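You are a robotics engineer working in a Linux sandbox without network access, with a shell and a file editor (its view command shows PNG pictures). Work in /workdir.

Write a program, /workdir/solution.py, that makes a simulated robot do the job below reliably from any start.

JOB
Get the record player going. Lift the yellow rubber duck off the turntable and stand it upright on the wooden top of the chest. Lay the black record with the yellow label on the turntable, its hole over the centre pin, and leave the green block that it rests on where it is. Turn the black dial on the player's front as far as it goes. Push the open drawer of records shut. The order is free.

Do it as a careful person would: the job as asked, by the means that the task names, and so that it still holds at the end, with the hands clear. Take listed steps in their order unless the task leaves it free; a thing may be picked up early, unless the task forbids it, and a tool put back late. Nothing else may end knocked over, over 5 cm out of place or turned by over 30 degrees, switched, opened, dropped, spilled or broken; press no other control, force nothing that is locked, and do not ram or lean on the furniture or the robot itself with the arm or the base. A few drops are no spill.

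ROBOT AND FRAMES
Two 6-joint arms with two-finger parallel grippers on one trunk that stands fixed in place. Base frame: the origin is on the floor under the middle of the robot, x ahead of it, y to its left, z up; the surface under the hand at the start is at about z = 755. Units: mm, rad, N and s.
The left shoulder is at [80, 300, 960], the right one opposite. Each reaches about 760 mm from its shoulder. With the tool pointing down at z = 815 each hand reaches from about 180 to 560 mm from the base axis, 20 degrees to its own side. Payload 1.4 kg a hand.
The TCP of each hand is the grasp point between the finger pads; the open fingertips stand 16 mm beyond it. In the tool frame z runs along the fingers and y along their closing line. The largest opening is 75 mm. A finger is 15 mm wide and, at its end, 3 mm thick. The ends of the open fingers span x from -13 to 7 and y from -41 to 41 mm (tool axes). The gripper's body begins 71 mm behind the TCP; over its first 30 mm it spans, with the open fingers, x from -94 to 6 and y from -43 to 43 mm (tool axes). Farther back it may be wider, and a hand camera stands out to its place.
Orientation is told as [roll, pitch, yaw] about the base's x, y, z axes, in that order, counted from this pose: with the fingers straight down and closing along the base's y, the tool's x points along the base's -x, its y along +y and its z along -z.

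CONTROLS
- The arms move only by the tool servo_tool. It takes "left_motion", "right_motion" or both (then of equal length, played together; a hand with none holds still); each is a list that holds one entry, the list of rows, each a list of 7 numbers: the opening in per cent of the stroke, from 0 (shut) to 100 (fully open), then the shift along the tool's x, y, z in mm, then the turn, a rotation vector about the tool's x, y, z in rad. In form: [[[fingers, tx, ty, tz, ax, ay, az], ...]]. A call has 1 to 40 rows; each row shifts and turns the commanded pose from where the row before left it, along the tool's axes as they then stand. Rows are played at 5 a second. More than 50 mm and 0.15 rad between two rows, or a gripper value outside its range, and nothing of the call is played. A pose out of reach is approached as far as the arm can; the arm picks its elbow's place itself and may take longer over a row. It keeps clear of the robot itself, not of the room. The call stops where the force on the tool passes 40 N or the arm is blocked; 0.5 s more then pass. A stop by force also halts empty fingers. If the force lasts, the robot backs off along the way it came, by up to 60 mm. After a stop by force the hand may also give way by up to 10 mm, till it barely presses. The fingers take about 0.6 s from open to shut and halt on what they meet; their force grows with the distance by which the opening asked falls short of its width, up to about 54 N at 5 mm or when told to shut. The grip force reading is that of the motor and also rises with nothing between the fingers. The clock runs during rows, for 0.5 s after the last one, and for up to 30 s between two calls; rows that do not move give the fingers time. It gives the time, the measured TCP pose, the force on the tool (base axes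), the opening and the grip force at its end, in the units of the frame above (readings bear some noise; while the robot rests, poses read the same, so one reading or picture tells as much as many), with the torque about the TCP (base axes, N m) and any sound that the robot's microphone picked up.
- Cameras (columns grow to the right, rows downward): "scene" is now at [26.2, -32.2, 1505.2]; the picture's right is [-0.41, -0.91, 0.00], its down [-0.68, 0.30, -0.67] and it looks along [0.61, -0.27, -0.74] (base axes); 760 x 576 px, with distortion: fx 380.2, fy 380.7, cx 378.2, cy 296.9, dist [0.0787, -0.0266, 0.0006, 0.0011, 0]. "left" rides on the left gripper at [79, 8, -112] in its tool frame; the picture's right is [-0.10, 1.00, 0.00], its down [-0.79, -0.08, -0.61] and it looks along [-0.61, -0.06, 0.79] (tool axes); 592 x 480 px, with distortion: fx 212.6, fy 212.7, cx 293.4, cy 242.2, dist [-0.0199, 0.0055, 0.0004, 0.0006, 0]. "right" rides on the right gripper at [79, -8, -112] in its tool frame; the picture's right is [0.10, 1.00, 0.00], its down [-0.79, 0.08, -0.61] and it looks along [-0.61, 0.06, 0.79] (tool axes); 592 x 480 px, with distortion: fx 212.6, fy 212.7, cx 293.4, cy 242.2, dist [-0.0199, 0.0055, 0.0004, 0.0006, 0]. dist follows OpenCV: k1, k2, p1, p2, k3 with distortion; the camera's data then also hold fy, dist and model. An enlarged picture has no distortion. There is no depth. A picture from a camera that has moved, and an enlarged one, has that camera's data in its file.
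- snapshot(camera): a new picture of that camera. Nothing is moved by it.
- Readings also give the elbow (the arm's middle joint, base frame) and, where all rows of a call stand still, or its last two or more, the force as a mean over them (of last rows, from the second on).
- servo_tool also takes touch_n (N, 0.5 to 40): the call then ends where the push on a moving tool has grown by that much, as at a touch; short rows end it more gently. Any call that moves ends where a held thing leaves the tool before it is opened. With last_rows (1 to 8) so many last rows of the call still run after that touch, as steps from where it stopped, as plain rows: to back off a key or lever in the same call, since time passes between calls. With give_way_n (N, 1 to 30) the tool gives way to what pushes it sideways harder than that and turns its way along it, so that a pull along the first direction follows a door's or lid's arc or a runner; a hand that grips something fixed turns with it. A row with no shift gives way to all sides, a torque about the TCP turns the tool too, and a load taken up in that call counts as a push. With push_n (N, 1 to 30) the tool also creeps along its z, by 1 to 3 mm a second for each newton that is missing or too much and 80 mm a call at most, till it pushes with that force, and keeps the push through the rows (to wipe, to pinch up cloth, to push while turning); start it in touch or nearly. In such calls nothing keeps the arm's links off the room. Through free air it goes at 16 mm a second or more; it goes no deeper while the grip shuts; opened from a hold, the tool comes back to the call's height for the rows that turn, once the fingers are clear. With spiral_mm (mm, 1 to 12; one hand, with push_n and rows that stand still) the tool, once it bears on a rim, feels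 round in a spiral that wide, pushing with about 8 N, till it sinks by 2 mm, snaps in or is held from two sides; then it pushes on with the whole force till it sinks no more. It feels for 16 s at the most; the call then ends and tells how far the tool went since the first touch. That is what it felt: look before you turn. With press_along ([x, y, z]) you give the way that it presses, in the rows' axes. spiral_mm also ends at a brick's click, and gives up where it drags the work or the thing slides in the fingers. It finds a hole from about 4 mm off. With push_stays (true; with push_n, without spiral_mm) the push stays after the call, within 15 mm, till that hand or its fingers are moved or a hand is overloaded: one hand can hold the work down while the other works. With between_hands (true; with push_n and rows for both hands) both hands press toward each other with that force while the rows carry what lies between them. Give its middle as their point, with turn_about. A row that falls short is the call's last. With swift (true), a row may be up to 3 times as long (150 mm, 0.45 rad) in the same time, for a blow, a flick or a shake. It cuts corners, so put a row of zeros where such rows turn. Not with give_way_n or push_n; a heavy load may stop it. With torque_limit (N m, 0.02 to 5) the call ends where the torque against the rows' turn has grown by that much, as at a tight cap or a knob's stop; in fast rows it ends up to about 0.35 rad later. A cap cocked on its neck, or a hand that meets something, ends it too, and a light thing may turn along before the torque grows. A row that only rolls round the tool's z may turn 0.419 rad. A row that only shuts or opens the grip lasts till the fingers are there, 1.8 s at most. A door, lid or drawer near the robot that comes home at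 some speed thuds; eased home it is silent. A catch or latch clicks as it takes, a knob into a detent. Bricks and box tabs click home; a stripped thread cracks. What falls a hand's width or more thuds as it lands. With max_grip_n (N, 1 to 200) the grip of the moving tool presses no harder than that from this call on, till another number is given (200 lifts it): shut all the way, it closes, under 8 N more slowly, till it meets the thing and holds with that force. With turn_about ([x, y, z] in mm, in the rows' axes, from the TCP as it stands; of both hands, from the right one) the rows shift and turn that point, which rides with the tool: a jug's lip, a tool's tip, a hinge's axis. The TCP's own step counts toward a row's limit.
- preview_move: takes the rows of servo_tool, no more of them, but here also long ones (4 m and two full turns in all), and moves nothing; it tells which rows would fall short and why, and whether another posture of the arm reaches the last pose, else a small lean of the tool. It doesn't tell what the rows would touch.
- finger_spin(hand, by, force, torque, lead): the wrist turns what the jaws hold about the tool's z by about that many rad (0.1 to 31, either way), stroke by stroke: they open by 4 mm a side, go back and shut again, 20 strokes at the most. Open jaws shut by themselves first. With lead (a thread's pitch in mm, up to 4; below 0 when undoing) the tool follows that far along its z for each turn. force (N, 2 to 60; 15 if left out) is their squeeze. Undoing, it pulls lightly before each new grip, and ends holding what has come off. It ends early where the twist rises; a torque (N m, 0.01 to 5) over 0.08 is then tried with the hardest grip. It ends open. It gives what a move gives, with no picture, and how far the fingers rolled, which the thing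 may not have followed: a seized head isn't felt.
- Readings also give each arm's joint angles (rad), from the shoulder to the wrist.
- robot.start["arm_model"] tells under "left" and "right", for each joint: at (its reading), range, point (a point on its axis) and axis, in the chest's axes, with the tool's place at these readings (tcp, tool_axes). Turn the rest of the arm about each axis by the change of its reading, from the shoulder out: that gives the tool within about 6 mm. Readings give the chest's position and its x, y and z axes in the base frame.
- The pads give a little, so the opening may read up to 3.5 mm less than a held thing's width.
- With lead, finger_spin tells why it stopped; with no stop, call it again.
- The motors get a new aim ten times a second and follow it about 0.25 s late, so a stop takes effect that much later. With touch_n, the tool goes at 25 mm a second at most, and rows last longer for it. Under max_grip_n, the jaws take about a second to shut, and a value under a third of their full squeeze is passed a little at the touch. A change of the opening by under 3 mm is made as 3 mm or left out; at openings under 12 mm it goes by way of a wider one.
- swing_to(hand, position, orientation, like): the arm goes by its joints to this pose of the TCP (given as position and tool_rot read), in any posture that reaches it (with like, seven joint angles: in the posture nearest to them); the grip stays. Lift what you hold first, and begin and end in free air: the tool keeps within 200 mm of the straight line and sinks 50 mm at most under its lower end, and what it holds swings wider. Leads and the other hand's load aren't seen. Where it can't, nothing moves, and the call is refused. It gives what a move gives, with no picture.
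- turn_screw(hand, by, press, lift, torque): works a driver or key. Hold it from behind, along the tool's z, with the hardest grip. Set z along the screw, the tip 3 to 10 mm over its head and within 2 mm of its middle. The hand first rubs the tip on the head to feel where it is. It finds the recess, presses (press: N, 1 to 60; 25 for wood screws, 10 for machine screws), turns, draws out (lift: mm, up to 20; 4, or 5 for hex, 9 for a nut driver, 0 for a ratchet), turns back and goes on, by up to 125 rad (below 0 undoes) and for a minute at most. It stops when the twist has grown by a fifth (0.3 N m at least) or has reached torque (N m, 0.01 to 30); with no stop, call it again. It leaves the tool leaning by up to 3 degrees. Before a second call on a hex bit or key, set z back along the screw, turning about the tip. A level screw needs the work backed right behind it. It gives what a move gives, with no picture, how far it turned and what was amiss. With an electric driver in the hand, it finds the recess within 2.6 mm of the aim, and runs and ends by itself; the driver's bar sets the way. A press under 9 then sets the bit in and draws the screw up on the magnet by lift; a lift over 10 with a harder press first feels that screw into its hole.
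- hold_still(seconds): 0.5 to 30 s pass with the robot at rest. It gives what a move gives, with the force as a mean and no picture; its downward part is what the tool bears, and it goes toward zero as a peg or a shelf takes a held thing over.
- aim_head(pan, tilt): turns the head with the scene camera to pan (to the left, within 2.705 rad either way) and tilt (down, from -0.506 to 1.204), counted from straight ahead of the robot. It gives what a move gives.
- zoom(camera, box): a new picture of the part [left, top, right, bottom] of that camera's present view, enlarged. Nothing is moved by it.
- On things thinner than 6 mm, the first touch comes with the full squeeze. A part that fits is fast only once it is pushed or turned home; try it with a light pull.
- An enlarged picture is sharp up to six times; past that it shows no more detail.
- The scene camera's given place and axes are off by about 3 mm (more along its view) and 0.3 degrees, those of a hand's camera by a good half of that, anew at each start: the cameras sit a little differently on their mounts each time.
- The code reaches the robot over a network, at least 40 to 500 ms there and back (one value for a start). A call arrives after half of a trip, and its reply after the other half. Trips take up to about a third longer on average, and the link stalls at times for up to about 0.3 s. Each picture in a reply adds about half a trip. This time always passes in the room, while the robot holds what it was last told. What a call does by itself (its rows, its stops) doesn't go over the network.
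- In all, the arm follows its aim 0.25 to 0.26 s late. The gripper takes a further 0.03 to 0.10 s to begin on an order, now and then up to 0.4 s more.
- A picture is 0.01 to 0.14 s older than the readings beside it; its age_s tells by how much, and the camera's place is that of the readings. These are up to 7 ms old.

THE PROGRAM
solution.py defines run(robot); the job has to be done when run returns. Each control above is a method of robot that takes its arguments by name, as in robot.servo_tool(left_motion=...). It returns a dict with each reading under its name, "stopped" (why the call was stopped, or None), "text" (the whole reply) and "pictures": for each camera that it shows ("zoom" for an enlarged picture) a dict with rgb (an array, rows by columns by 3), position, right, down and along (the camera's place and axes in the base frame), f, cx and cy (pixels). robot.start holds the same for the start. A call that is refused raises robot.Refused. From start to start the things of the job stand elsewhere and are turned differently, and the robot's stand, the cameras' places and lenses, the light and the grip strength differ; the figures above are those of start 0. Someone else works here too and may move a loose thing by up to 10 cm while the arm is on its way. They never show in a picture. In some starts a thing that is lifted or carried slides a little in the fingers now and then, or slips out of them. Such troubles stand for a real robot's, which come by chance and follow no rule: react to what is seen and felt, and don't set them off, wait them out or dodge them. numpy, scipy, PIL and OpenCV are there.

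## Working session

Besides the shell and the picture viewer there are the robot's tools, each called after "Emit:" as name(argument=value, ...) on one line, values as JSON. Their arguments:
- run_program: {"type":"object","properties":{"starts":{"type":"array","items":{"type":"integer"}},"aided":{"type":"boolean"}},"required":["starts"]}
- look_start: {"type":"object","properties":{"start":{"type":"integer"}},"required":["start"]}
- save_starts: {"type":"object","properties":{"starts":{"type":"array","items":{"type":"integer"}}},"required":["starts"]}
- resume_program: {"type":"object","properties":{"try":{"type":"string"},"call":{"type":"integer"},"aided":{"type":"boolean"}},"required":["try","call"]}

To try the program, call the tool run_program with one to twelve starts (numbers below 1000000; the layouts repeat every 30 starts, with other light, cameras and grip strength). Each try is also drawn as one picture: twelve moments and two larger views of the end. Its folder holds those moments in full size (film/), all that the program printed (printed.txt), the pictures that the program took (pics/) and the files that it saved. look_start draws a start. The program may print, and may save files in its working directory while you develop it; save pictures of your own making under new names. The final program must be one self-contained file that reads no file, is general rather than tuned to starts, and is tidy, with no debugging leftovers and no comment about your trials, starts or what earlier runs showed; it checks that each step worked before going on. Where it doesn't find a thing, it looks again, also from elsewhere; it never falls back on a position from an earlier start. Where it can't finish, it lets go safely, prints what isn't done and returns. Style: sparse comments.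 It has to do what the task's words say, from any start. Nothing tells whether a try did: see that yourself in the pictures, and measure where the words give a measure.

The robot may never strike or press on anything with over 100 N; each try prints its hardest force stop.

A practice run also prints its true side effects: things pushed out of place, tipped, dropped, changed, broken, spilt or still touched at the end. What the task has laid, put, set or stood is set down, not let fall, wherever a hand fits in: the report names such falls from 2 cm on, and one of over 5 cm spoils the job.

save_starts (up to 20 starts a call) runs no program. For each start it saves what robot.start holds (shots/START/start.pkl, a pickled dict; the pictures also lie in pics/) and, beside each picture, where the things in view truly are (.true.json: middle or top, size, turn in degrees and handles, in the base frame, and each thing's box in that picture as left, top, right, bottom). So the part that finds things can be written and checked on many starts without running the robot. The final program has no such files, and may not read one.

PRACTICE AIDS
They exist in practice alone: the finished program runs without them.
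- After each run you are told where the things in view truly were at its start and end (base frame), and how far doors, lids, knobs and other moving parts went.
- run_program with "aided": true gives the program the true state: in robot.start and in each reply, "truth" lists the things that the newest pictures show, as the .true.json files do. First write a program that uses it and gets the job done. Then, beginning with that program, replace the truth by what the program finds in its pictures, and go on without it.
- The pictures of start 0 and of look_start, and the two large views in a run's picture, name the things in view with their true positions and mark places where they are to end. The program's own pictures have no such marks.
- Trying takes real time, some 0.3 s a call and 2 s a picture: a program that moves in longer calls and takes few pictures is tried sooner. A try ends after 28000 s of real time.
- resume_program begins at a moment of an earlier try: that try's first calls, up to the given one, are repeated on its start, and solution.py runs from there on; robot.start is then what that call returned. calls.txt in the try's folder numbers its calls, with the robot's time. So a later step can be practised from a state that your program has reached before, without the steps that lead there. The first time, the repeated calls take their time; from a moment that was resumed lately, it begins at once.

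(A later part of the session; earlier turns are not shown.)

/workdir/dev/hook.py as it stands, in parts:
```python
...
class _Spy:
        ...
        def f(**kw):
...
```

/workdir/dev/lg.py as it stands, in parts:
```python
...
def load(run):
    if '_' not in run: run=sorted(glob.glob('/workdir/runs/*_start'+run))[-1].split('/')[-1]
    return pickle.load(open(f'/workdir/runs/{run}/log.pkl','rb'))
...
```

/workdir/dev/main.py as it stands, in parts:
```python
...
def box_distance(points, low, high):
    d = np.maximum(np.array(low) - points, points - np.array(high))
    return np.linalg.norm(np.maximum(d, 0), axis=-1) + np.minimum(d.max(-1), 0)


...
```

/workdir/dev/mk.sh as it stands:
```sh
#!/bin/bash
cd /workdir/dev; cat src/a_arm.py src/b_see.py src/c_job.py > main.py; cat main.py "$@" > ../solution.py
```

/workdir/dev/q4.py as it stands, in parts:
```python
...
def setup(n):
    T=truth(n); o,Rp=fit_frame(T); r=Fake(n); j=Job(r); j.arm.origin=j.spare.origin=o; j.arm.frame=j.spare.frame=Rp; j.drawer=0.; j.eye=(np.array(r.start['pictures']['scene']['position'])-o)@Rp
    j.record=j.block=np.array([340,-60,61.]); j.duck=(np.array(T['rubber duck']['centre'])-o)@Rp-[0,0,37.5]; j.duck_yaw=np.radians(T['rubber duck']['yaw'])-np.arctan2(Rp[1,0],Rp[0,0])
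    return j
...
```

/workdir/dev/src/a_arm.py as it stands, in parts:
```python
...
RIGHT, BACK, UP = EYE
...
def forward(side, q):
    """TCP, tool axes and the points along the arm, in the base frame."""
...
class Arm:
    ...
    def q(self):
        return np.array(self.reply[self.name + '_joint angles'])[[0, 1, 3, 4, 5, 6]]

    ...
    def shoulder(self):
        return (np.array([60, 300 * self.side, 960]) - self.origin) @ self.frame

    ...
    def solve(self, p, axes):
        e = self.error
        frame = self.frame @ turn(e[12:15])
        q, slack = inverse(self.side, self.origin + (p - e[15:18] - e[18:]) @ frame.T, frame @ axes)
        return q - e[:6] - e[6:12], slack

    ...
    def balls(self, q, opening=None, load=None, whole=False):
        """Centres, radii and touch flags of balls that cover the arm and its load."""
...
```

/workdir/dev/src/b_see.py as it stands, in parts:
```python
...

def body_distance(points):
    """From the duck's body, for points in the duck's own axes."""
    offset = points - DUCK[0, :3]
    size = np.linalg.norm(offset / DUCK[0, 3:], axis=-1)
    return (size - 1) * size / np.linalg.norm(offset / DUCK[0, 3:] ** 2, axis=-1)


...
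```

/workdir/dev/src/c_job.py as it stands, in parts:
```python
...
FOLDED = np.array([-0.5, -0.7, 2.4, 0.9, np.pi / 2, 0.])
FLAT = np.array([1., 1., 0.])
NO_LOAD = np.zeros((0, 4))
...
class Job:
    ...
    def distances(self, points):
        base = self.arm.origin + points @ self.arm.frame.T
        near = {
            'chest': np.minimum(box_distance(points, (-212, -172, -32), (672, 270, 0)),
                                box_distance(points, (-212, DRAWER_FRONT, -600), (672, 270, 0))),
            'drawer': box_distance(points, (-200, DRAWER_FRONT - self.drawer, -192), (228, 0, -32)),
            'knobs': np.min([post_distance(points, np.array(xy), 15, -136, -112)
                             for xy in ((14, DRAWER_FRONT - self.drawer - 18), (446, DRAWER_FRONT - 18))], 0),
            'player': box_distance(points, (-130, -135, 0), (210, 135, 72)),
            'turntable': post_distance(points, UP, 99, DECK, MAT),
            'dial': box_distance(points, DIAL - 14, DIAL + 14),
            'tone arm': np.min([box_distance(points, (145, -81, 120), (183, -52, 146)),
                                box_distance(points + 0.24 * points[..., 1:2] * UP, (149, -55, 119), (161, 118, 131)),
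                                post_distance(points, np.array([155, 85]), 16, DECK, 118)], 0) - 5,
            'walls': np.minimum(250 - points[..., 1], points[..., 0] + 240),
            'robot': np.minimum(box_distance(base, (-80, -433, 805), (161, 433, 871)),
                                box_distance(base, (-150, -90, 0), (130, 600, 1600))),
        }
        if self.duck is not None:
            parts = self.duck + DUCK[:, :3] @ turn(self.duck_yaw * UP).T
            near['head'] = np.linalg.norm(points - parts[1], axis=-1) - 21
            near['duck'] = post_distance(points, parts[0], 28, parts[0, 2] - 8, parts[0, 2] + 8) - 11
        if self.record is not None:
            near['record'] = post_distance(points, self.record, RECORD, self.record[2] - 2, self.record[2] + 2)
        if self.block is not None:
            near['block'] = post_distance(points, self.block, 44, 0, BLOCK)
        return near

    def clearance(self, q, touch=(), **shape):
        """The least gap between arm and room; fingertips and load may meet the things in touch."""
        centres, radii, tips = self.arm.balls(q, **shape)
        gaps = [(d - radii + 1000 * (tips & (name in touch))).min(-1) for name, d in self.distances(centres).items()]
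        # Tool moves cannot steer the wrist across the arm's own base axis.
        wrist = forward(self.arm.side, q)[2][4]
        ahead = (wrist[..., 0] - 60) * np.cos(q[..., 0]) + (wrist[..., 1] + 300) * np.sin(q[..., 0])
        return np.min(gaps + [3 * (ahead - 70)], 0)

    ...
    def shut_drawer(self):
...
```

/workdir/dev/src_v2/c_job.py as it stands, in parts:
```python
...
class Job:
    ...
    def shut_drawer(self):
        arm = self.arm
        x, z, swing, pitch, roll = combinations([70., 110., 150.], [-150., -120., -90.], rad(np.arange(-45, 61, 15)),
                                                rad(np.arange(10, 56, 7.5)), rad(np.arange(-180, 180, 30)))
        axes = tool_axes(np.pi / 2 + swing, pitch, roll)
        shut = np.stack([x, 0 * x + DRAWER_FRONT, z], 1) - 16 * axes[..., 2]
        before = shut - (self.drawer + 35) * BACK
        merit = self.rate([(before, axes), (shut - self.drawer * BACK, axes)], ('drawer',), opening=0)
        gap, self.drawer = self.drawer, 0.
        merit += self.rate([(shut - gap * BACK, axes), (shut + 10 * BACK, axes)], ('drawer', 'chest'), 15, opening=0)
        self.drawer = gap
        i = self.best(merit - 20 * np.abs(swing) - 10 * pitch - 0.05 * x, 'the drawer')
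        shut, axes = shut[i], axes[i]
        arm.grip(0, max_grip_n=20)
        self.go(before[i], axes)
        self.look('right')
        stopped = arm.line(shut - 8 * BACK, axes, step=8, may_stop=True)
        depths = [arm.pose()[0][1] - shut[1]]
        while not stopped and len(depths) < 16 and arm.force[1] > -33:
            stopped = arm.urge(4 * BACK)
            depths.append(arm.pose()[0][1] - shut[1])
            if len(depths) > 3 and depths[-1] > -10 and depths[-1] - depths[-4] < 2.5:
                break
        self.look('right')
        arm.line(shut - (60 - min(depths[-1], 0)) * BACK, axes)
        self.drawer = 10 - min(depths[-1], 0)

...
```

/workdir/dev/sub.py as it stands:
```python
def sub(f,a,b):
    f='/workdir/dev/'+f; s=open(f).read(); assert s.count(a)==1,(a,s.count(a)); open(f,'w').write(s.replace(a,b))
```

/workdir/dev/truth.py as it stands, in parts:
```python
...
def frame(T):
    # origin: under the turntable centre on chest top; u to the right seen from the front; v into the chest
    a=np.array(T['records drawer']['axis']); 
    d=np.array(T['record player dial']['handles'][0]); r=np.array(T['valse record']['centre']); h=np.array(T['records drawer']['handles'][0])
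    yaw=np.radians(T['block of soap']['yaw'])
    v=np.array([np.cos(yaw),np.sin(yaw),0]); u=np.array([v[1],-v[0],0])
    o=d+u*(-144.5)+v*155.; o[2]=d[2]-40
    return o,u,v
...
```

```bash
cd /workdir/dev; sed -n 361,720p src/c_job.py; cat hook.py; cat q8.py; cat q4.py
```

```text
            p, axes, merit = self.duck_grasps()
            i = self.best(merit - 40 * angle_between(arm.pose()[1], axes), 'the duck')
            seen_at = self.duck
            arm.line(p[i] - 45 * axes[i, :, 2] + 15 * UP, axes[i], within=3)
            if self.sight_duck():
                return arm.line(p[i] + self.duck - seen_at, axes[i], step=10, within=3)
        raise Hitch('the duck does not stay in its place')

    def sight_duck(self):
        """Tells whether the duck is still where it was."""
        view, _ = self.sight_player()
        view.hide_balls(TONE_ARM[:, :3], TONE_ARM[:, 3])
        before = self.duck
        overlap, place, yaw = fit_duck(view, before, [1, 1, 1], self.duck_yaw + rad([0, -40, 40, -80, 80]))
        if overlap < 0.75 or np.linalg.norm(place - before) > 12:
            overlap, place, yaw = find_duck(view)
        if overlap < 0.68:
            raise Hitch('the duck is not where it was')
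        self.duck, self.duck_yaw = place, yaw
        return np.linalg.norm(place - before) < 15

    def duck_spot(self):
        """A pose that stands the held duck on free wood, away from the record."""
        (foot, up), axes = self.hold, self.arm.pose()[1]
        axes = turn(np.cross(axes @ up, UP)) @ axes
        x, y, swing, tip = combinations(np.arange(290, 590, 30), np.arange(-90, 181, 30),
                                        rad(np.arange(-120, 121, 10)), rad([0, 4, 8, 12]))
        axes = turn(np.outer(swing, UP)) @ turn(np.outer(tip, unit(np.cross(UP, axes[:, 2])))) @ axes
        p = np.stack([x, y, 15 * np.sin(tip) - foot @ up], 1)
        merit = self.rate([(p, axes), (p - 50 * axes[..., 2] + 20 * UP, axes)], ('chest',), opening=60)
        merit -= 80 * tip + 4 * np.abs(swing) + 0.06 * np.hypot(x - 330, y - 140)
        if self.record is not None:
            merit -= 2 * np.maximum(185 - np.linalg.norm((p - self.record)[:, :2], axis=1), 0)
        i = self.best(merit, 'a free place for the duck')
        return p[i], axes[i]

    def pick_duck(self):
        arm = self.arm
        for _ in range(5):
            if self.duck is None or not (angle := self.helpful_turn()):
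                break
            self.wheel_duck(angle)
            self.survey()
        if self.duck is None:
            raise Hitch('the duck is not in sight')
        arm.grip(STROKE)
        self.reach_for_duck()
        arm.grip(0, max_grip_n=20)
        if not LEAST_WIDTH['duck'] < arm.width < 60:
            raise Hitch('the fingers missed the duck')
        p, axes = arm.pose()
        parts = self.duck + DUCK[:, :3] @ turn(self.duck_yaw * UP).T
        arm.load = np.c_[(parts - p) @ axes, [30, 21, 20]]
        self.held, self.hold, self.duck = 'duck', ((self.duck - p) @ axes, UP @ axes), None
        arm.line(p + 45 * UP - 10 * axes[:, 2])

    def move_duck(self):
        arm = self.arm
        if not self.held:
            self.pick_duck()
        self.check_hold()
        p, axes = self.duck_spot()
        self.go(p + 40 * UP, axes, gap=22)
        self.check_hold()
        arm.line(p + 8 * UP, axes, step=8, within=4)
        arm.line(p - 5 * UP, axes, step=4)
        self.check_hold()
        self.held, self.duck, arm.load = None, p + axes @ self.hold[0], None
        arm.grip(66, rows=3)
        arm.line(p - 65 * axes[:, 2] + 25 * UP)

    # ------------------------------------------------------------ the record

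    def record_grasps(self, heading, pitch, roll, bias):
        """Poses that pinch the rim; bias is the angle from the fingers to the record's centre."""
        axes = tool_axes(heading, pitch, roll)
        inward = np.cos(bias)[:, None] * axes[..., 2] + np.sin(bias)[:, None] * axes[..., 0]
        tilt = np.arccos(np.abs(axes[:, 2, 1]))
        p = self.record + np.outer(40 * np.tan(tilt), UP) - 74 * inward
        outside = p - 45 * unit(inward * FLAT)
        merit = self.rate([(outside, axes), (p, axes), (p + 30 * UP, axes)], ('record',), opening=50)
        return p, outside, axes, merit - 90 * tilt - 600 * np.maximum(tilt - rad(11), 0)

    def record_rests(self, heading, pitch, roll, hold):
        """Poses that lean the record's far rim on the mat; hold is its centre in tool axes."""
        axes = tool_axes(heading, pitch, roll)
        tilt = np.arccos(np.abs(axes[:, 2, 1]))
        p = np.outer(MAT + 1 + RECORD * np.sin(tilt), UP) - (axes @ hold[..., None])[..., 0]
        p[:, 2] = np.maximum(p[:, 2], MAT + 8)
        merit = self.rate([(p + 35 * UP, axes), (p, axes), (p + 45 * unit(p * FLAT), axes)],
                          ('turntable', 'player'), enough=12, opening=30, load=NO_LOAD)
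        return p, axes, merit - 120 * tilt

    def plan_record(self):
        sides, biases = combinations([-np.pi / 2, np.pi / 2], rad(np.arange(-30, 61, 15)))
        plans = []
        for side, bias in zip(sides, biases):
            heading, pitch, lean = combinations(rad(np.arange(20, 240, 3)), rad(np.arange(2, 14, 1.5)), rad([-4, 0, 4]))
            p, outside, axes, merit = self.record_grasps(heading, pitch, side + lean, bias + 0 * lean)
            rests = self.record_rests(heading, pitch, side + lean, 74 * np.array([np.sin(bias), 0, np.cos(bias)]))[2]
            i = merit.argmax()
            plans.append((merit[i] + rests.max() - 8 * abs(bias - 0.2), side, bias, heading[i], outside[i], axes[i]))
        return plans[self.best(np.array([plan[0] for plan in plans]), 'the record')][1:]

    def sight_record(self):
        """Tells whether the record is still where it was."""
        view, _ = self.sight_player()
        heights = (None, self.record[2])
        share, centre, normal = find_label(self.enlarge('right', view, self.record, 85), heights)
        if share < 0.5:
            share, centre, normal = find_label(view, heights)
        if share < 0.4 or normal[2] < np.cos(rad(12)):
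            raise Hitch('the record is not where it was')
        moved = np.linalg.norm(centre - self.record)
        self.record = self.block = centre
        return moved < 20

    def pick_record(self):
        arm = self.arm
        for _ in range(4):
            side, bias, heading, outside, axes = self.plan_record()
            arm.grip(STROKE)
            self.go(outside + 45 * UP, axes)
            if self.sight_record():
                break
        else:
            raise Hitch('the record does not stay in its place')
        swing, pitch, lean, shift = combinations(rad(np.arange(-15, 16, 1.5)), rad(np.arange(2, 14, 1.)),
                                                 rad([-4, -2, 0, 2, 4]), rad([-8, 0, 8]))
        choice = np.array([heading + swing, pitch, side + lean, bias + shift])
        merit = self.record_grasps(*choice)[3] - 20 * np.abs(swing) - 20 * np.abs(shift)
        choice = choice[:, [self.best(merit, 'the record')]]
        p, outside, axes, _ = (part[0] for part in self.record_grasps(*choice))
        gap = 127 * np.tan(np.arccos(abs(axes[2, 1]))) + 13
        arm.grip(np.clip(2 * gap, 40, STROKE))
        sink = max(gap - STROKE / 2, 0) * UP
        rise = np.clip(self.record[2] + 35 - (outside + axes @ CAMERA)[2], 12, 45)
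        arm.line(outside + rise * UP, axes, within=3)
        if not self.sight_record():
            raise Hitch('the record is not where it was')
        p, outside, axes, _ = (part[0] for part in self.record_grasps(*choice))
        arm.line(outside - sink, axes, step=8, within=3)
        arm.line(p - sink, axes, step=8, within=2.5)
        hold = (self.record - arm.pose()[0]) @ arm.pose()[1] * [1, 0, 1]
        arm.grip(0, rows=6, max_grip_n=200)
        arm.load = np.c_[hold + ring(RECORD - 2, 0, 1, 16)[:, 0, [0, 2, 1]], np.full(16, 4)]
        self.held, self.hold, self.record = 'record', hold, None
        self.check_hold()
        arm.line(p + 30 * UP, step=8)
        arm.line(p + 70 * UP)

    def show_record(self, p, axes):
        """Carries the record to where the head camera sees its label, as near to this pose as can be."""
        x, y, z, swing = combinations(np.arange(0, 361, 30), np.arange(-60, 91, 30), [0, 40, 80], rad(np.arange(-45, 76, 15)))
        centre = p + axes @ self.hold + np.stack([x, y, z], 1)
        turned = turn(np.outer(swing, UP)) @ axes
        places = centre - turned @ self.hold
        q = self.arm.solve(places, turned)[0]
        seen = np.clip(self.sight_gaps(q, centre[:, None] + ring(LABEL, 0, 1, 8)[:, 0]), -10, 10).sum(1)
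        merit = self.rate([(places, turned)]) + 0.6 * (seen - 80) - 15 * np.linalg.norm(q - self.arm.solve(p, axes)[0], axis=1)
        i = self.best(merit, 'the turntable')
        self.go(places[i], turned[i], gap=25)

    def sight_hold(self):
        """Corrects the held record's centre, in tool axes, by the head camera."""
        self.check_hold()
        self.sight_player()
        p, axes = self.arm.pose()
        guess, normal = p + axes @ self.hold, axes[:, 1] * np.sign(axes[2, 1])
        view = self.enlarge('scene', self.look('scene'), guess, 90)
        share, centre, _ = fit_label(view, guess, variances(.02, .02, .001, 10, 10, 1), turn(np.cross(UP, normal)))
        if share > 0.35:
            self.hold = (centre - p) @ axes

    def place_record(self):
        arm = self.arm
        side = np.pi / 2 * np.sign(arm.pose()[1][2, 1])
        heading, pitch, lean = combinations(rad(np.arange(20, 240, 2)), rad(np.arange(2, 14, 1.)), rad([-4, -2, 0, 2, 4]))
        p, axes, merit = self.record_rests(heading, pitch, side + lean, self.hold)
        i = self.best(merit, 'the turntable')
        self.show_record(p[i] + 50 * UP, axes[i])
        self.sight_hold()
        p, axes, merit = self.record_rests(heading, pitch, side + lean, self.hold)
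        i = self.best(merit - 30 * np.abs(heading - heading[i]), 'the turntable')
        self.go(p[i] + 50 * UP, axes[i], gap=25)
        arm.line(p[i] + 20 * UP, axes[i], within=3)
        self.sight_hold()
        p, axes, _ = (part[0] for part in self.record_rests(heading[[i]], pitch[[i]], side + lean[[i]], self.hold))
        arm.line(p + 10 * UP, axes, step=5, within=2)
        arm.line(p, axes, step=4, within=3)
        p, axes = arm.pose()
        self.held, arm.load = None, None
        arm.grip(np.clip(2 * (p[2] + 16 * axes[2, 2] - MAT - 5), 14, 44), rows=6)
        away = -unit(axes @ self.hold * FLAT)
        arm.line(p + 45 * away, axes, step=6)
        self.record = (MAT + 1) * UP
        arm.line(p + 55 * away + 40 * UP, axes)

    def lay_record(self):
        if not self.held:
            if self.record is None:
                raise Hitch('the record is not in sight')
            if floor_under(self.record) == MAT:
                return self.seat_record()
            self.pick_record()
        self.place_record()

    def seat_record(self):
        raise Hitch('not seated')

    # ------------------------------------------------------------ the drawer and the dial

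    def shut_drawer(self):
        arm = self.arm
        x, z, swing, pitch, roll = combinations([90., 130., 170.], [-130., -100., -75.], sweep_of(-45, 45, 15),
                                                sweep_of(10, 50, 5), sweep_of(-180, 160, 20))
        axes = tool_axes(np.pi / 2 + swing, pitch, roll)
        shut = np.stack([x, 0 * x + DRAWER_FRONT, z], 1) - 16 * axes[..., 2]
        before = shut - (self.drawer + 35) * BACK
        merit = self.rate([(before, axes), (shut - self.drawer * BACK, axes)], ('drawer',), opening=0)
        gap, self.drawer = self.drawer, 0.
        merit += self.rate([(shut - gap * BACK, axes), (shut, axes)], ('drawer', 'chest'), 40, opening=0)
        self.drawer = gap
        i = self.best(merit - 20 * np.abs(swing) - 10 * pitch, 'the drawer')
        shut, axes = shut[i], axes[i]
        arm.grip(0, max_grip_n=20)
        self.go(before[i], axes)
        stopped = arm.line(shut - 12 * BACK, axes, step=7, may_stop=True)
        left = []
        while not stopped and len(left) < 26 and arm.force[1] > -34:
            off = shut - arm.pose()[0]
            left.append(off[1])
            if left[-1] < -18 or len(left) > 3 and left[-1] < 8 and left[-4] - left[-1] < 4:
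                break
            stopped = arm.urge(np.clip(0.5 * off[1], 5, 14) * BACK + 0.2 * off * [1, 0, 1], np.clip(off[1] / 12, 1.5, 4))
        self.drawer = 10 + max(shut[1] - arm.pose()[0][1], 0)
        arm.line(shut - (35 + self.drawer) * BACK + 15 * UP, axes, may_stop=True)

    def sight_dial(self):
        angle = dial_angle(self.enlarge('right', self.sight_player()[0], DIAL, 40))
        self.dial = self.dial if angle is None else angle
        return self.dial_turned()

    def turn_dial(self):
        """One stroke: all the way and a little past the stop, or part of it where the wrist has no room."""
        arm = self.arm
        need, tilts = DIAL_STOP + rad(16) - self.dial, rad(np.arange(-60, 61, 7.5))
        sweep, roll, first, last = combinations(sorted({need, min(need, rad(42))}),
                                                self.dial + rad(np.arange(-180, 180, 10)), tilts, tilts)

        def poses(done, back=0., i=slice(None)):
            tilt = first[i] + done * (last[i] - first[i])
            axes = turn(np.multiply.outer(roll[i] + done * sweep[i], BACK)) @ tool_axes(np.pi / 2, tilt, 0)
            return DIAL + (5 - back) * BACK - axes @ [-1, 0, 9], axes

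        def merits():
            stages = [poses(0, 45)] + [poses(done) for done in np.linspace(0, 1, 5)] + [poses(1, 35)]
            merit = self.rate(stages, ('dial', 'player'), 18, opening=40) - 30 * (need - sweep)
            return merit - 25 * np.abs(last - first) - 15 * (first ** 2 + last ** 2) - 14 * np.abs(np.sin(roll - roll[0]))

        i = self.best(merits(), 'the dial')
        arm.grip(46)
        self.go(*poses(0, 50, i))
        self.sight_player()
        i = self.best(merits() - 30 * angle_between(poses(0, 0, i)[1], poses(0)[1]), 'the dial')
        arm.line(*poses(0, 32, i), within=3)
        if self.sight_dial():
            return
        arm.line(*poses(0, 24, i), step=6, within=2)
        arm.line(*poses(0, 2, i), step=6, within=3)
        arm.urge(4 * BACK)
        arm.grip(0, max_grip_n=25)
        if arm.width < 4:
            raise Hitch('the fingers missed the dial')
        arm.heard = ''
        arm.trace(*poses(np.linspace(0.05, 1, 20), -3, i), step=12, may_stop=True)
        self.dial_home |= 'click' in arm.heard or need < rad(24)
        self.dial = DIAL_STOP if self.dial_home else self.dial + sweep[i] / 2
        arm.grip(44, rows=3)
        arm.line(*poses(1, 40, i), step=8)
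        self.sight_dial()

    # ------------------------------------------------------------ the whole

    def drawer_shut(self):
        return self.drawer <= 4

    def duck_placed(self):
        return self.duck is not None and floor_under(self.duck) == 0

    def record_seated(self):
        return self.record is not None and np.hypot(*self.record[:2]) < 3.5 and self.record_normal[2] > np.cos(rad(2.5))

    def dial_turned(self):
        return self.dial_home and self.dial > DIAL_STOP - rad(15)

    def open_steps(self):
        steps = [(self.shut_drawer, self.drawer_shut, 'the drawer is not shut'),
                 (self.move_duck, self.duck_placed, 'the duck does not stand on the chest'),
                 (self.lay_record, self.record_seated, 'the record is not on the pin'),
                 (self.turn_dial, self.dial_turned, 'the dial is not at its stop')]
        return {step: complaint for step, done, complaint in steps if not done()}

    def next_step(self, tries):
        """The record needs a bare platter, and the dial, which sets it spinning, comes last."""
        if self.held:
            steps = [self.move_duck if self.held == 'duck' else self.lay_record]
        else:
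            steps = list(self.open_steps())
        barred = []
        if self.duck is not None and floor_under(self.duck) == MAT:
            barred = [self.lay_record, self.turn_dial]
        return next((step for step in steps if tries[step] < self.limit and step not in barred), None)

    def recover(self):
        arm = self.arm
        with suppress(Hitch):
            self.check_hold()
        with suppress(Hitch):
            if not self.held and arm.opening == 0 and arm.width > 0.5:
                arm.grip(min(arm.width + 25, STROKE), rows=3)
            self.back_off()

    def work(self):
        self.locate_player()
        self.survey()
        self.block = self.record
        self.calibrate()
        tries = Counter()
        while step := self.next_step(tries):
            tries[step] += 1
            for action in (step, self.survey):
                try:
                    if action == step or not self.held:
                        action()
                except Hitch as hitch:
                    print(f'Hitch: {hitch}.')
                    self.recover()


def run(robot):
    job = Job(robot)
    try:
        job.work()
    except Hitch as hitch:
        print(f'Stopped: {hitch}.')
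    complaints = job.open_steps().values()
    print('Not done: ' + '; '.join(complaints) + '.' if complaints else 'Done.')

# ---- dev only
import pickle as _pk, time as _time, sys as _sys
np.set_printoptions(precision=1,suppress=True,linewidth=220)
_LOG=[]; _J=[]; _TF=[]; _TR={}
_d=np.degrees
_LAY={('music chest top','top'):(230,58,0),('record player','centre'):(40,0,42.4),('tone arm pivot','centre'):(155,85,99),('record player dial','centre'):(145,-145.7,40),('turntable','top'):(0,0,84),('cards drawer','handles'):(446,-180.6,-124.2)}
def _truth(out):
    if 'truth' not in out: return ''
    T={}
    for t in out['truth']: T.setdefault(t['name'],{}).update(t)
    if not _TF:
        K=[(v,np.ravel(T[n][k])) for (n,k),v in _LAY.items() if k in T.get(n,{})]
        if len(K)<3: return ''
        A=np.array([k[0] for k in K]);B=np.array([k[1] for k in K]); a=A-A.mean(0); b=B-B.mean(0)
        R=turn(UP*np.arctan2((a[:,0]*b[:,1]-a[:,1]*b[:,0]).sum(),(a[:,:2]*b[:,:2]).sum())); _TF.extend([B.mean(0)-R@A.mean(0),R])
    s=''
    for n,t in T.items():
        if n in('rubber duck','valse record','block of soap'): v='%s y%.0f t%s'%(np.round((t['centre']-_TF[0])@_TF[1]).astype(int),(t['yaw']-_d(np.arctan2(_TF[1][1,0],_TF[1][0,0]))+180)%360-180,t['tilt'])
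        elif n in('records drawer','record player dial','tone arm pivot','tone arm'): v='%.0f'%t['now']
        else: continue
        if _TR.get(n)!=v: _TR[n]=v; s+=' TRUE %s %s'%(n.split()[-1],v)
    return s
def _pack(out):
    o=dict(out)
    if o.get('pictures'): o['pictures']={k:dict(p,rgb=cv2.imencode('.png',p['rgb'])[1]) for k,p in o['pictures'].items()}
    return o
class _Spy:
    def __init__(s,r): s.r=r; s.start=r.start; s.Refused=r.Refused; s.n=0; print(_truth(r.start))
    def __getattr__(s,k):
        def f(**kw):
            out=getattr(s.r,k)(**kw); s.n+=1
            fr=_sys._getframe(1); names=[]
            while fr and len(names)<7: names.append(fr.f_code.co_name); fr=fr.f_back
            tag='<'.join(n for n in names if n not in ('send','g','run','_run','follow','trace','<module>','look','enlarge','_run_code','work'))
            a=_J[0].arm
            _LOG.append((k,kw,_pack(out),tag,dict(origin=a.origin,frame=a.frame,error=a.error,doubt=a.doubt,load=a.load,**{n:getattr(_J[0],n) for n in('duck','duck_yaw','record','block','drawer')},eye=_J[0].eye_fit and (_J[0].eye_fit.x,_J[0].eye_fit.pivot))))
            if k=='servo_tool' and 'right_motion' in kw:
                old=a.reply; a.reply=out; p,R=a.pose(); q=a.q; a.reply=old
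                print('  #%d t%.0f'%(s.n,out['time_s']),tag[:30],len(kw['right_motion'][0]),'p',p,'F',np.round(np.array(out['right_contact_force'])@a.frame).astype(int),'T',np.round(np.array(out['right_torque'])@a.frame*100).astype(int),'w',out['right_width'],round(out['right_grasp_force']),'q',np.round(q*100).astype(int),out['stopped'] or '',[l for l in out['text'].split('\n') if 'sound' in l.lower() or 'short' in l or 'heard' in l] or '')
            elif k in('snapshot','zoom'): print('  #%d'%s.n,k,kw['camera'],tag[:30],_truth(out))
            return out
        return f
def _wrap(owner,name,show):
    f=getattr(owner,name,None) if not isinstance(owner,dict) else owner.get(name)
    if f is None: return
    def g(*a,**k):
        t=_time.process_time(); r=f(*a,**k); t=_time.process_time()-t; s=show(a,r)
        if s or t>1: print(name,s,'[%.1fs]'%t if t>1 else '')
        return r
    if isinstance(owner,dict): owner[name]=g
    else: setattr(owner,name,g)
def _ax(R): return 'az %.0f pitch %.0f yz %.1f'%(_d(np.arctan2(R[1,2],R[0,2])),_d(np.arcsin(-R[2,2])),_d(np.arcsin(R[2,1])))
_G=globals()
_wrap(_G,'find_label',lambda a,r:'%.2f %s n %s'%(r[0],r[1],_d(r[2][:2])))
_wrap(_G,'fit_label',lambda a,r:'%.2f %s n %s'%(r[0],r[1],_d(r[2][:2])) if len(a)>3 else '')
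_wrap(_G,'find_duck',lambda a,r:'%.2f %s %.0f'%(r[0],r[1],_d(r[2])))
_wrap(_G,'fit_duck',lambda a,r:'%.2f %s %.0f'%(r[0],r[1],_d(r[2])) if a[2][0]!=15 else '')
_wrap(_G,'drawer_gap',lambda a,r:str(r))
_wrap(_G,'dial_angle',lambda a,r:str(r and _d(r)))
_wrap(Arm,'learn',lambda a,r:'%s %s'%(np.round(a[0].error[:15]*1e3).astype(int),a[0].error[15:]))
_wrap(Job,'survey',lambda a,r:'duck %s %.0f record %s n %s drawer %.1f'%(a[0].duck,_d(a[0].duck_yaw),a[0].record,_d(a[0].record_normal[:2]),a[0].drawer))
_wrap(Job,'sight_duck',lambda a,r:'' if r else 'MOVED')
_wrap(Job,'sight_record',lambda a,r:'' if r else 'MOVED')
_wrap(Job,'sight_hold',lambda a,r:str(a[0].hold))
_wrap(Job,'helpful_turn',lambda a,r:'%.0f'%_d(r))
_wrap(Arm,'anchor',lambda a,r:str(np.round((a[0].q-a[0].aim)*1e3)))
Job.offset=np.zeros(3); Job.limit=3
_wrap(Job,'duck_spot',lambda a,r:'%s %s'%(r[0],_ax(r[1])))
_wrap(Job,'plan_record',lambda a,r:'side %.0f bias %.0f %s'%(_d(r[0]),_d(r[1]),_ax(r[4])))
_wrap(Job,'go',lambda a,r:'%s %s'%(a[1],_ax(a[2])))
_wrap(Job,'route',lambda a,r:'')
_wrap(_G,'fit_player',lambda a,f:'' if len(a)>3 else '%.0f/%d %s %s strain %.0f'%(f.support,f.seen,_d(f.x[:3]),f.x[3:],f.strain(f.x)))
_b=Job.best
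Job.best=staticmethod(lambda m,w:(print('best',w,'%.0f'%m.max()),_b(m,w))[1])
_i=Job.__init__
def _init(s,r): _i(s,r); _J.append(s)
Job.__init__=_init
_run=run
def run(robot):
    import contextlib
    with open('dev.txt','w') as f, contextlib.redirect_stdout(f):
        try: _run(_Spy(robot))
        finally: _pk.dump((robot.start,_LOG),open('log.pkl','wb'))
    print(''.join(l for l in open('dev.txt') if 'MOVED' in l or l[0].isupper())[:600])
from q4 import *
class Stop(Exception): pass
for n in ss:
    j=setup(n); j.drawer=70.
    def go(p,A):
        a=j.arm; out='%d sh %s x %.0f z %.0f az %.0f pitch %.0f'%(n,a.shoulder[:2].round(),p[0],p[2],d(np.arctan2(A[1,2],A[0,2])),d(np.arcsin(-A[2,2])))
        for dr,pp in ((70,p),(0,p+105*BACK)):
            j.drawer=dr; C,R,T=a.balls(a.solve(pp,A)[0],opening=0,whole=True)
            out+=' | '+' '.join('%s %.0f/%.0f'%(k[:4],(dd-R)[~T].min(),(dd-R)[R>25].min()) for k,dd in j.distances(C).items() if (dd-R)[~T].min()<30)
        print(out); raise Stop
    j.go=go
    try: j.shut_drawer()
    except Stop: pass
from fake import *
def setup(n):
    T=truth(n); o,Rp=fit_frame(T); r=Fake(n); j=Job(r); j.arm.origin=j.spare.origin=o; j.arm.frame=j.spare.frame=Rp; j.drawer=0.; j.eye=(np.array(r.start['pictures']['scene']['position'])-o)@Rp
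    j.record=j.block=np.array([340,-60,61.]); j.duck=(np.array(T['rubber duck']['centre'])-o)@Rp-[0,0,37.5]; j.duck_yaw=np.radians(T['rubber duck']['yaw'])-np.arctan2(Rp[1,0],Rp[0,0])
    return j
def beside(j,q,targets):
    centres, radii, _ = j.arm.balls(q, whole=True,opening=2,load=np.zeros((0,4)))
    ahead = centres - j.eye; u=unit(targets-j.eye)
    along=ahead@u
    return (np.sqrt(np.maximum((ahead**2).sum(-1)-along**2,0))-radii).min(-1)
if __name__=='__main__':
  for n in ss:
    j=setup(n); print(n,'sh',j.arm.shoulder.round(),'eye',j.eye.round(),end=' '); j.duck=np.array([330,140,0.])
    heading, pitch, lean = combinations(rad(np.arange(20, 240, 3)), rad(np.arange(2, 14, 1.5)), rad([-4, 0, 4]))
    for side in (-np.pi/2,np.pi/2):
        best=[]
        for bias in rad(np.arange(-30,61,15)):
            g=j.record_grasps(heading,pitch,side+lean,bias+0*lean)[3]
            p,ax,m=j.record_rests(heading,pitch,side+lean,74*np.array([np.sin(bias),0,np.cos(bias)])); i=m.argmax()
            best.append((g.max()+m.max(),g.max(),m.max(),d(bias),d(heading[g.argmax()]),d(heading[i]),d(pitch[i]),beside(j,j.arm.solve(p[i]+20*UP,ax[i])[0],120*UP)))
        print('|',np.round(np.clip(max(best)[1:],-999,999)).astype(int),end=' ')
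    print()
```

```bash
cd /workdir/dev; cat fake.py; grep -n "def shut_drawer" -A16 src_v3/c_job.py; ls runs ../runs 2>/dev/null | tail -30; grep -l "robot's body" ../runs/*/dev.txt runs/*/dev.txt 2>/dev/null
```

```text
from truth import *; import time,sys
exec(open('main.py').read())
np.set_printoptions(precision=1,suppress=True,linewidth=200); d=np.degrees
class Fake:
    class Refused(Exception): pass
    def __init__(s,n):
        s.start=start(n); s.r=dict(s.start); s.rows=0; s.job=None; s.worst={}
        s.c={h:forward(SIDE[h],np.array(s.r[h+'_joint angles'])[[0,1,3,4,5,6]])[:2] for h in SIDE}; s.hold=0
    def servo_tool(s,left_motion=None,right_motion=None,**kw):
        h='left' if left_motion else 'right'; rows=(left_motion or right_motion)[0]; p,R=s.c[h]; s.r=dict(s.r)
        assert 1<=len(rows)<=40
        for r in rows:
            r=np.array(r); assert np.linalg.norm(r[1:4])<=50 and np.linalg.norm(r[4:])<=.15,r
            p=p+R@r[1:4]; R=R@turn(r[4:]); s.rows+=1
            if s.job and h=='right':
                C,Rr,T=s.job.arm.balls(inverse(-1,p,R)[0],opening=max(r[0]*.75,s.hold))
                for k,dd in s.job.distances(C).items(): s.worst[k]=min(s.worst.get(k,99),(dd-Rr+1000*(T&(k in('chest','drawer','player','turntable','dial','head','duck','record','block')))).min())
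        s.c[h]=p,R; q,sl=inverse(SIDE[h],p,R)
        s.r[h+'_joint angles']=np.insert(q,2,0); w=r[0]*.75
        s.r[h+'_width']=max(w,{20:40,200:1,40:9}.get(kw.get('max_grip_n'),0) if kw.get('max_grip_n') else (s.hold if w==0 else 0)); s.hold=s.r[h+'_width'] if w==0 else 0
        s.r['stopped']=None; s.r['text']=''; s.r['right_contact_force']=[0,0,0]; s.r['right_grasp_force']=20; return s.r
_b=Job.best
Job.best=staticmethod(lambda m,w:(print('[%.0f]'%m.max(),end=''),_b(m,w))[1])
def fake(n,steps):
    T=truth(n); o,Rp=fit_frame(T); r=Fake(n); j=Job(r); j.arm.origin=j.spare.origin=o; j.arm.frame=j.spare.frame=Rp; j.drawer=70.; j.eye=(np.array(r.start['pictures']['scene']['position'])-o)@Rp
    j.record=j.block=np.array([340,-60,61.]); j.duck=(np.array(T['rubber duck']['centre'])-o)@Rp-[0,0,37.5]; j.duck_yaw=np.radians(T['rubber duck']['yaw'])-np.arctan2(Rp[1,0],Rp[0,0])
    j.look=j.enlarge=lambda *a,**k:None; j.sight_player=lambda:(j.arm.learn(np.zeros(6),np.diag([1e6]*3+[1]*3)),True); j.sight_hold=lambda:0; j.offset=0; j.sight_dial=lambda:False; j.sight_duck=j.sight_record=lambda *a:True
    j.survey=lambda:j.park(np.vstack([LANDMARKS,SHELF]),[])
    j.spare.follow([FOLDED]); j.survey(); print(n,end=' '); r.job=j
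    for st in steps:
        t=time.time(); r0=r.rows; r.worst={}
        try: getattr(j,st)(); j.survey(); print(st[-4:],'%.0fs'%(time.time()-t),*['%s:%.0f'%(k[:4],v) for k,v in r.worst.items() if v<12],end=' | ')
        except Hitch as h: print(st,'HITCH',h,end=' | '); j.arm.load=None
    print()
if __name__=='__main__':
    for n in [int(a) for a in sys.argv[1:] if a.isdigit()] or ss: fake(n,[a for a in sys.argv[1:] if not a.isdigit()] or ['calibrate','shut_drawer','move_duck','lay_record','turn_dial'])
546:    def shut_drawer(self):
547-        arm = self.arm
548-        x, z, swing, pitch, roll = combinations([70., 110., 150.], [-150., -120., -90.], rad(np.arange(-45, 61, 15)),
549-                                                rad(np.arange(10, 56, 7.5)), rad(np.arange(-180, 180, 30)))
550-        axes = tool_axes(np.pi / 2 + swing, pitch, roll)
551-        shut = np.stack([x, 0 * x + DRAWER_FRONT, z], 1) - 16 * axes[..., 2]
552-        before = shut - (self.drawer + 35) * BACK
553-        merit = self.rate([(before, axes), (shut - self.drawer * BACK, axes)], ('drawer',), opening=0)
554-        gap, self.drawer = self.drawer, 0.
555-        merit += self.rate([(shut - gap * BACK, axes), (shut + 10 * BACK, axes)], ('drawer', 'chest'), 15, opening=0)
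556-        self.drawer = gap
557-        i = self.best(merit - 20 * np.abs(swing) - 10 * pitch - 0.05 * x + 0.05 * z, 'the drawer')
558-        shut, axes = shut[i], axes[i]
559-        arm.grip(0, max_grip_n=20)
560-        self.go(before[i], axes)
561-        stopped = arm.line(shut - 12 * BACK, axes, step=7, may_stop=True)
562-        left = []
012_start34
012_start35
012_start40
012_start41
012_start45
012_start48
013_start36
013_start38
013_start42
013_start43
013_start44
013_start46
013_start47
013_start50
013_start52
013_start58
013_start61
013_start77
014_start53
014_start54
014_start55
014_start56
014_start57
014_start59
014_start60
014_start63
014_start66
014_start68
014_start69
014_start72
../runs/012_start40/dev.txt
```

```bash
cd /workdir/dev; grep -n "robot's body" ../runs/012_start40/dev.txt | cut -c1-330; cat > /tmp/e.py <<'E'
import sys; sys.path.insert(0,'/workdir/dev')
from sub import sub
sub('src/c_job.py','''        # Tool moves cannot steer the wrist across the arm's own base axis.
        wrist = forward(self.arm.side, q)[2][4]
        ahead = (wrist[..., 0] - 60) * np.cos(q[..., 0]) + (wrist[..., 1] + 300) * np.sin(q[..., 0])
        return np.min(gaps + [3 * (ahead - 70)], 0)''','''        _, elbow, _, _, wrist, _ = forward(self.arm.side, q)[2]
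        # Tool moves cannot steer the wrist across the arm's own base axis.
        ahead = (wrist[..., 0] - 60) * np.cos(q[..., 0]) + (wrist[..., 1] + 300) * np.sin(q[..., 0])
        return np.min(gaps + [3 * (ahead - 70), 3 * (box_distance(elbow, *TRUNK) - 45)], 0)''')
sub('src/c_job.py','''np.minimum(box_distance(base, (-80, -433, 805), (161, 433, 871)),
                                box_distance(base, (-150, -90, 0), (130, 600, 1600))),''','''np.minimum(box_distance(base, *YOKE), box_distance(base, *TRUNK)),''')
sub('src/c_job.py','''FLAT = np''','''YOKE, TRUNK = ((-80, -433, 805), (161, 433, 871)), ((-150, -90, 0), (130, 600, 1600))
FLAT = np''')
E
python /tmp/e.py; ./mk.sh hook.py; cat > q8.py <<'E'
from q4 import *
class Stop(Exception): pass
for n in ss:
    j=setup(n); j.drawer=70.
    def go(p,A):
        a=j.arm; out='%d sh %s x %.0f z %.0f az %.0f pitch %.0f'%(n,a.shoulder[:2].round(),p[0],p[2],d(np.arctan2(A[1,2],A[0,2])),d(np.arcsin(-A[2,2])))
        for dr,pp in ((70,p),(0,p+105*BACK)):
            j.drawer=dr; q=a.solve(pp,A)[0]; C,R,T=a.balls(q,opening=0,whole=True)
            out+=' | '+(str(np.round(q*100).astype(int)) if dr else '')+' '.join('%s %.0f(%d)'%(k[:4],(dd-R)[~T].min(),np.argmin(dd-R+1000*T)-len(R)) for k,dd in j.distances(C).items() if (dd-R)[~T].min()<30)
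        print(out); raise Stop
    j.go=go
    try: j.shut_drawer()
    except Stop: pass
E
time python q8.py
```

```text
64:  #40 t90 line<shut_drawer 5 p [  76.6 -225.2  -85.7] F [ 0  0 -2] T [-7 -9  6] w 0.0 0 q [110 116 191 -66 238 -86]  ["right hand out of reach, approached as far as the arm can: row 5 (row 5: the arm would meet the robot's body; short by 9.0 mm and 0.017 rad)"]
[63]0 sh [ 644. -420.] x 134 z -127 az 105 pitch 10 | [ 92 160 118 -54 286  30]robo 18(-7) | robo 23(-6)
[58]1 sh [ 671. -314.] x 138 z -97 az 120 pitch 10 | [ 106  177   90  -49  283 -117]robo -9(-8) | robo 8(-7)
[67]2 sh [ 419. -303.] x 90 z -71 az 90 pitch 15 | [  55  156  134  126  262 -118] | 
[58]3 sh [ 691. -319.] x 178 z -127 az 120 pitch 10 | [ 109  180   96  -59  283 -117]robo -17(-8) | robo -1(-7)
[61]4 sh [ 664. -339.] x 174 z -126 az 105 pitch 15 | [103 165  90  37 287  64]robo -3(-7) | 
[67]5 sh [ 523. -317.] x 130 z -95 az 90 pitch 20 | [  42  175   88  126  266 -111]robo 18(-5) | 
[61]6 sh [ 654. -340.] x 174 z -125 az 105 pitch 20 | [104 163  89  44 279  33]robo -4(-7) | 
[58]7 sh [ 667. -312.] x 138 z -97 az 120 pitch 10 | [ 104  170   99  -52  283 -116]robo -5(-8) | robo 18(-6)
[61]8 sh [ 638. -346.] x 174 z -125 az 105 pitch 20 | [104 165  94  39 279   0]robo -5(-7) | 
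[66]9 sh [ 611. -387.] x 170 z -93 az 90 pitch 25 | [ 103  166   90   88  268 -124]robo -2(-7) | 
[26]10 sh [ 351. -585.] x 164 z -119 az 60 pitch 45 | [ 106  121  189   -5  235 -101]robo -13(-8) | ches 17(-18) draw 21(-18) knob 24(-24)
[41]11 sh [ 665. -190.] x 177 z -122 az 120 pitch 30 | [112 153  92  55 261  71]robo -20(-8) | ches 27(-29) robo 21(-7)
[62]12 sh [ 636. -369.] x 134 z -126 az 105 pitch 15 | [100 157 102  11 285  42]robo 3(-7) | 
[62]13 sh [ 630. -374.] x 170 z -91 az 90 pitch 35 | [  98  159   91   85  252 -132]robo 5(-7) | 
[65]14 sh [ 596. -342.] x 170 z -92 az 90 pitch 30 | [ 101  159   98   97  257 -111]robo 0(-7) | 
[67]15 sh [ 416. -320.] x 90 z -95 az 90 pitch 20 | [ 47 163 119 111 264 -37]robo 29(-5) | 
[61]16 sh [ 628. -322.] x 174 z -125 az 105 pitch 20 | [  97  176   88   59  279 -113]robo 1(-7) | robo 27(-6)
[62]17 sh [ 677. -378.] x 174 z -126 az 105 pitch 15 | [ 98 160 102   3 284  36]robo 6(-7) | 
[68]18 sh [ 384. -299.] x 170 z -127 az 90 pitch 10 | [  82  180  148  117  241 -125]robo 2(-7) | robo 21(-5)
[65]20 sh [ 614. -393.] x 170 z -93 az 90 pitch 25 | [  96  162   95   85  269 -127]robo 10(-7) | 
[66]21 sh [ 450. -335.] x 90 z -95 az 90 pitch 20 | [ 41 163 108 112 268 -48]robo 29(-5) | 
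[59]22 sh [ 665. -325.] x 174 z -70 az 105 pitch 20 | [ 103  164   85   65  279 -121]robo -2(-7) | 
[61]23 sh [ 632. -333.] x 174 z -125 az 105 pitch 20 | [103 166  91  49 279   8]robo -2(-7) | 
[66]24 sh [ 585. -379.] x 170 z -70 az 90 pitch 20 | [  85  159  105   96  275 -109] | 
[63]25 sh [ 622. -359.] x 170 z -92 az 90 pitch 30 | [ 108  163   83  100  259 -120]robo -11(-8) | 
[66]26 sh [ 587. -366.] x 170 z -70 az 90 pitch 20 | [ 102  164   96  106  274 -102]robo -0(-7) | 
[66]27 sh [ 445. -350.] x 90 z -95 az 90 pitch 20 | [ 39 161 116 100 270 -54] | 
[59]28 sh [ 661. -320.] x 174 z -92 az 105 pitch 30 | [ 106  163   89   63  262 -122]robo -9(-7) | 
[66]29 sh [ 414. -357.] x 90 z -123 az 90 pitch 25 | [ 31 158 143  66 263 -97] | 
real	0m58.707s
user	0m56.022s
sys	0m2.562s
```

```bash
cd /workdir/dev; cat > q9.py <<'E'
import glob,pickle
exec(open('main.py').read())
np.set_printoptions(precision=2,suppress=True,linewidth=200)
res=[]
for f in sorted(glob.glob('../runs/01[234]_*/log.pkl')):
    st,L=pickle.load(open(f,'rb'))
    Q=np.array([np.array(o['right_joint angles'])[[0,1,3,4,5,6]] for k,kw,o,t,s in L if k=='servo_tool'])
    sh,el,hu,kn,wr,un=forward(-1,Q)[2]
    def gap(a,b):
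        P=a[:,None]+(b-a)[:,None]*np.linspace(0,1,12)[:,None]
        return np.minimum(box_distance(P,*YOKE),box_distance(P,*TRUNK)).min(1)
    u,fo=gap(sh,el),gap(hu,kn)
    res.append((u.min(),f[8:20],Q[u.argmin()],fo.min()))
for r in sorted(res,key=lambda r:r[0])[:8]: print(r)
print(sorted(round(r[3]) for r in res))
E
python q9.py
```

```text
(np.float64(32.66005266072703), '012_start40/', array([ 1.1 ,  1.16,  1.91, -0.66,  2.38, -0.86]), np.float64(50.860844786118435))
(np.float64(35.496241915554336), '012_start41/', array([ 1.09,  1.62,  0.97, -0.57,  2.73, -0.08]), np.float64(62.88964482741949))
(np.float64(38.446037109321495), '014_start59/', array([-1.99, -0.91,  2.81, -0.  ,  1.57,  0.01]), np.float64(55.21395765128105))
(np.float64(42.20623912779055), '014_start55/', array([1.06, 1.51, 0.94, 0.4 , 2.8 , 0.24]), np.float64(54.98562438513832))
(np.float64(42.37047647260825), '014_start63/', array([ 1.06,  1.58,  1.05, -0.52,  2.81, -0.02]), np.float64(78.40704959696178))
(np.float64(43.326474450693546), '013_start38/', array([ 1.05,  1.67,  0.96, -0.58,  2.81, -0.62]), np.float64(84.4039283502675))
(np.float64(43.634746497623276), '012_start33/', array([ 1.05,  1.58,  1.01, -0.51,  2.81, -0.02]), np.float64(79.3020538721583))
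(np.float64(45.176715892899956), '013_start61/', array([ 1.04,  1.65,  0.96, -0.48,  2.83, -0.51]), np.float64(92.2256186778801))
[47, 50, 51, 55, 55, 63, 63, 63, 64, 71, 75, 76, 76, 78, 79, 79, 82, 82, 82, 84, 84, 85, 85, 86, 86, 87, 92, 92, 92, 93, 103, 105, 108, 126]
```

```bash
cd /workdir/dev; cat > /tmp/e.py <<'E'
import sys; sys.path.insert(0,'/workdir/dev')
from sub import sub
sub('src/c_job.py','''        _, elbow, _, _, wrist, _ = forward(self.arm.side, q)[2]
''','''        shoulder, elbow, _, _, wrist, _ = forward(self.arm.side, q)[2]
        gaps += [2 * (robot_distance(elbow + t * (shoulder - elbow)) - 36) for t in (0, .15, .3)]
''')
sub('src/c_job.py','''3 * (ahead - 70), 3 * (box_distance(elbow, *TRUNK) - 45)]''','''3 * (ahead - 70)]''')
sub('src/c_job.py','''np.minimum(box_distance(base, *YOKE), box_distance(base, *TRUNK)),''','''robot_distance(self.arm.origin + points @ self.arm.frame.T),''')
sub('src/c_job.py','''        base = self.arm.origin + points @ self.arm.frame.T
''','')
sub('src/c_job.py','''YOKE, TRUNK = ((-80, -433, 805), (161, 433, 871)), ((-150, -90, 0), (130, 600, 1600))
''','')
sub('src/b_see.py','''def body_distance(''','''def robot_distance(points):
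    """From the trunk and the folded left arm, for points in the base frame."""
    return np.minimum(box_distance(points, (-80, -433, 805), (161, 433, 871)),
                      box_distance(points, (-150, -90, 0), (130, 600, 1600)))


def body_distance(''')
sub('src/c_job.py',"merit - 20 * np.abs(swing) - 10 * pitch, 'the drawer'","merit - 20 * np.abs(swing) - 10 * pitch - 0.05 * x, 'the drawer'")
sub('src/c_job.py',"[90., 130., 170.]","[70., 100., 130., 160.]")
E
python /tmp/e.py; ./mk.sh hook.py; time python q8.py
```

```text
[57]0 sh [ 644. -420.] x 104 z -127 az 105 pitch 10 | [ 92 170  91 -38 286  29]robo 13(-7) | robo 9(-6)
[52]1 sh [ 671. -314.] x 108 z -127 az 120 pitch 10 | [101 171  96 -57 279  15]robo 1(-7) | robo 16(-6)
[63]2 sh [ 419. -303.] x 70 z -70 az 90 pitch 20 | [ 50 158 116 123 261 -67] | 
[49]3 sh [ 691. -319.] x 108 z -127 az 120 pitch 10 | [103 176  80 -49 277  13]robo -4(-8) | robo 11(-7)
[52]4 sh [ 664. -339.] x 108 z -127 az 120 pitch 10 | [100 169 105 -70 275   9]robo 2(-7) | robo 17(-6)
[60]5 sh [ 523. -317.] x 130 z -95 az 90 pitch 20 | [  42  175   88  126  266 -111]robo 18(-5) | 
[53]6 sh [ 654. -340.] x 78 z -127 az 120 pitch 10 | [100 175  88 -60 274   8]robo 1(-8) | robo 10(-6)
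[52]7 sh [ 667. -312.] x 108 z -127 az 120 pitch 10 | [100 165 105 -59 279  16]robo 3(-7) | robo 24(-6)
[53]8 sh [ 638. -346.] x 164 z -125 az 105 pitch 20 | [103 161  97  36 278  30]robo -2(-7) | 
[57]9 sh [ 611. -387.] x 104 z -126 az 105 pitch 15 | [ 98 160 101  -1 283  31]robo 6(-7) | robo 29(-6)
[16]10 sh [ 351. -585.] x 157 z -119 az 75 pitch 45 | [104 113 206 -40 229 -69]robo -8(-8) | ches 17(-24) draw 18(-24)
[20]11 sh [ 665. -190.] x 81 z -126 az 135 pitch 15 | [107 170  85 -36 268  21]robo -11(-8) | ches 25(-22) draw 27(-30) robo 27(-7)
[56]12 sh [ 636. -369.] x 134 z -126 az 105 pitch 15 | [100 157 102  11 285  42]robo 3(-7) | 
[56]13 sh [ 630. -374.] x 134 z -126 az 105 pitch 15 | [ 98 167  90  14 285   7]robo 8(-7) | robo 25(-6)
[57]14 sh [ 596. -342.] x 160 z -92 az 90 pitch 30 | [ 101  163   88  101  257 -112]robo 1(-7) | 
[63]15 sh [ 416. -320.] x 70 z -70 az 90 pitch 20 | [ 47 156 124 112 264 -72] | 
[53]16 sh [ 628. -322.] x 164 z -125 az 105 pitch 20 | [ 92 160  94  54 279  46]robo 19(-7) | 
[54]17 sh [ 677. -378.] x 164 z -126 az 105 pitch 15 | [ 98 164  92   8 284  35]robo 7(-7) | robo 27(-6)
[64]18 sh [ 384. -299.] x 70 z -71 az 90 pitch 15 | [  60  159  137  124  259 -115] | 
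[57]20 sh [ 614. -393.] x 104 z -126 az 105 pitch 15 | [ 93 166  89   4 283  -5]robo 17(-7) | robo 23(-6)
[63]21 sh [ 450. -335.] x 70 z -70 az 90 pitch 20 | [ 41 156 113 114 268 -83] | 
[52]22 sh [ 665. -325.] x 108 z -127 az 120 pitch 10 | [ 96 166 107 -65 277  13]robo 10(-7) | robo 23(-6)
[53]23 sh [ 632. -333.] x 164 z -125 az 105 pitch 20 | [101 161  95  45 279  39]robo 0(-7) | 
[59]24 sh [ 585. -379.] x 160 z -70 az 90 pitch 20 | [  85  163   96  100  275 -110]robo 27(-6) | 
[54]25 sh [ 622. -359.] x 104 z -126 az 105 pitch 15 | [104 165  81  29 286  47]robo -4(-7) | 
[58]26 sh [ 587. -366.] x 160 z -70 az 90 pitch 20 | [ 101  168   86  111  274 -103]robo 1(-7) | 
[63]27 sh [ 445. -350.] x 70 z -70 az 90 pitch 20 | [ 39 154 121 102 270 -89] | 
[52]28 sh [ 661. -320.] x 108 z -127 az 120 pitch 10 | [101 168 106 -64 278  14]robo 1(-7) | robo 20(-6)
[62]29 sh [ 414. -357.] x 70 z -70 az 90 pitch 20 | [ 30 150 140  88 270 -89] | 
real	1m16.053s
user	1m11.966s
sys	0m3.332s
```

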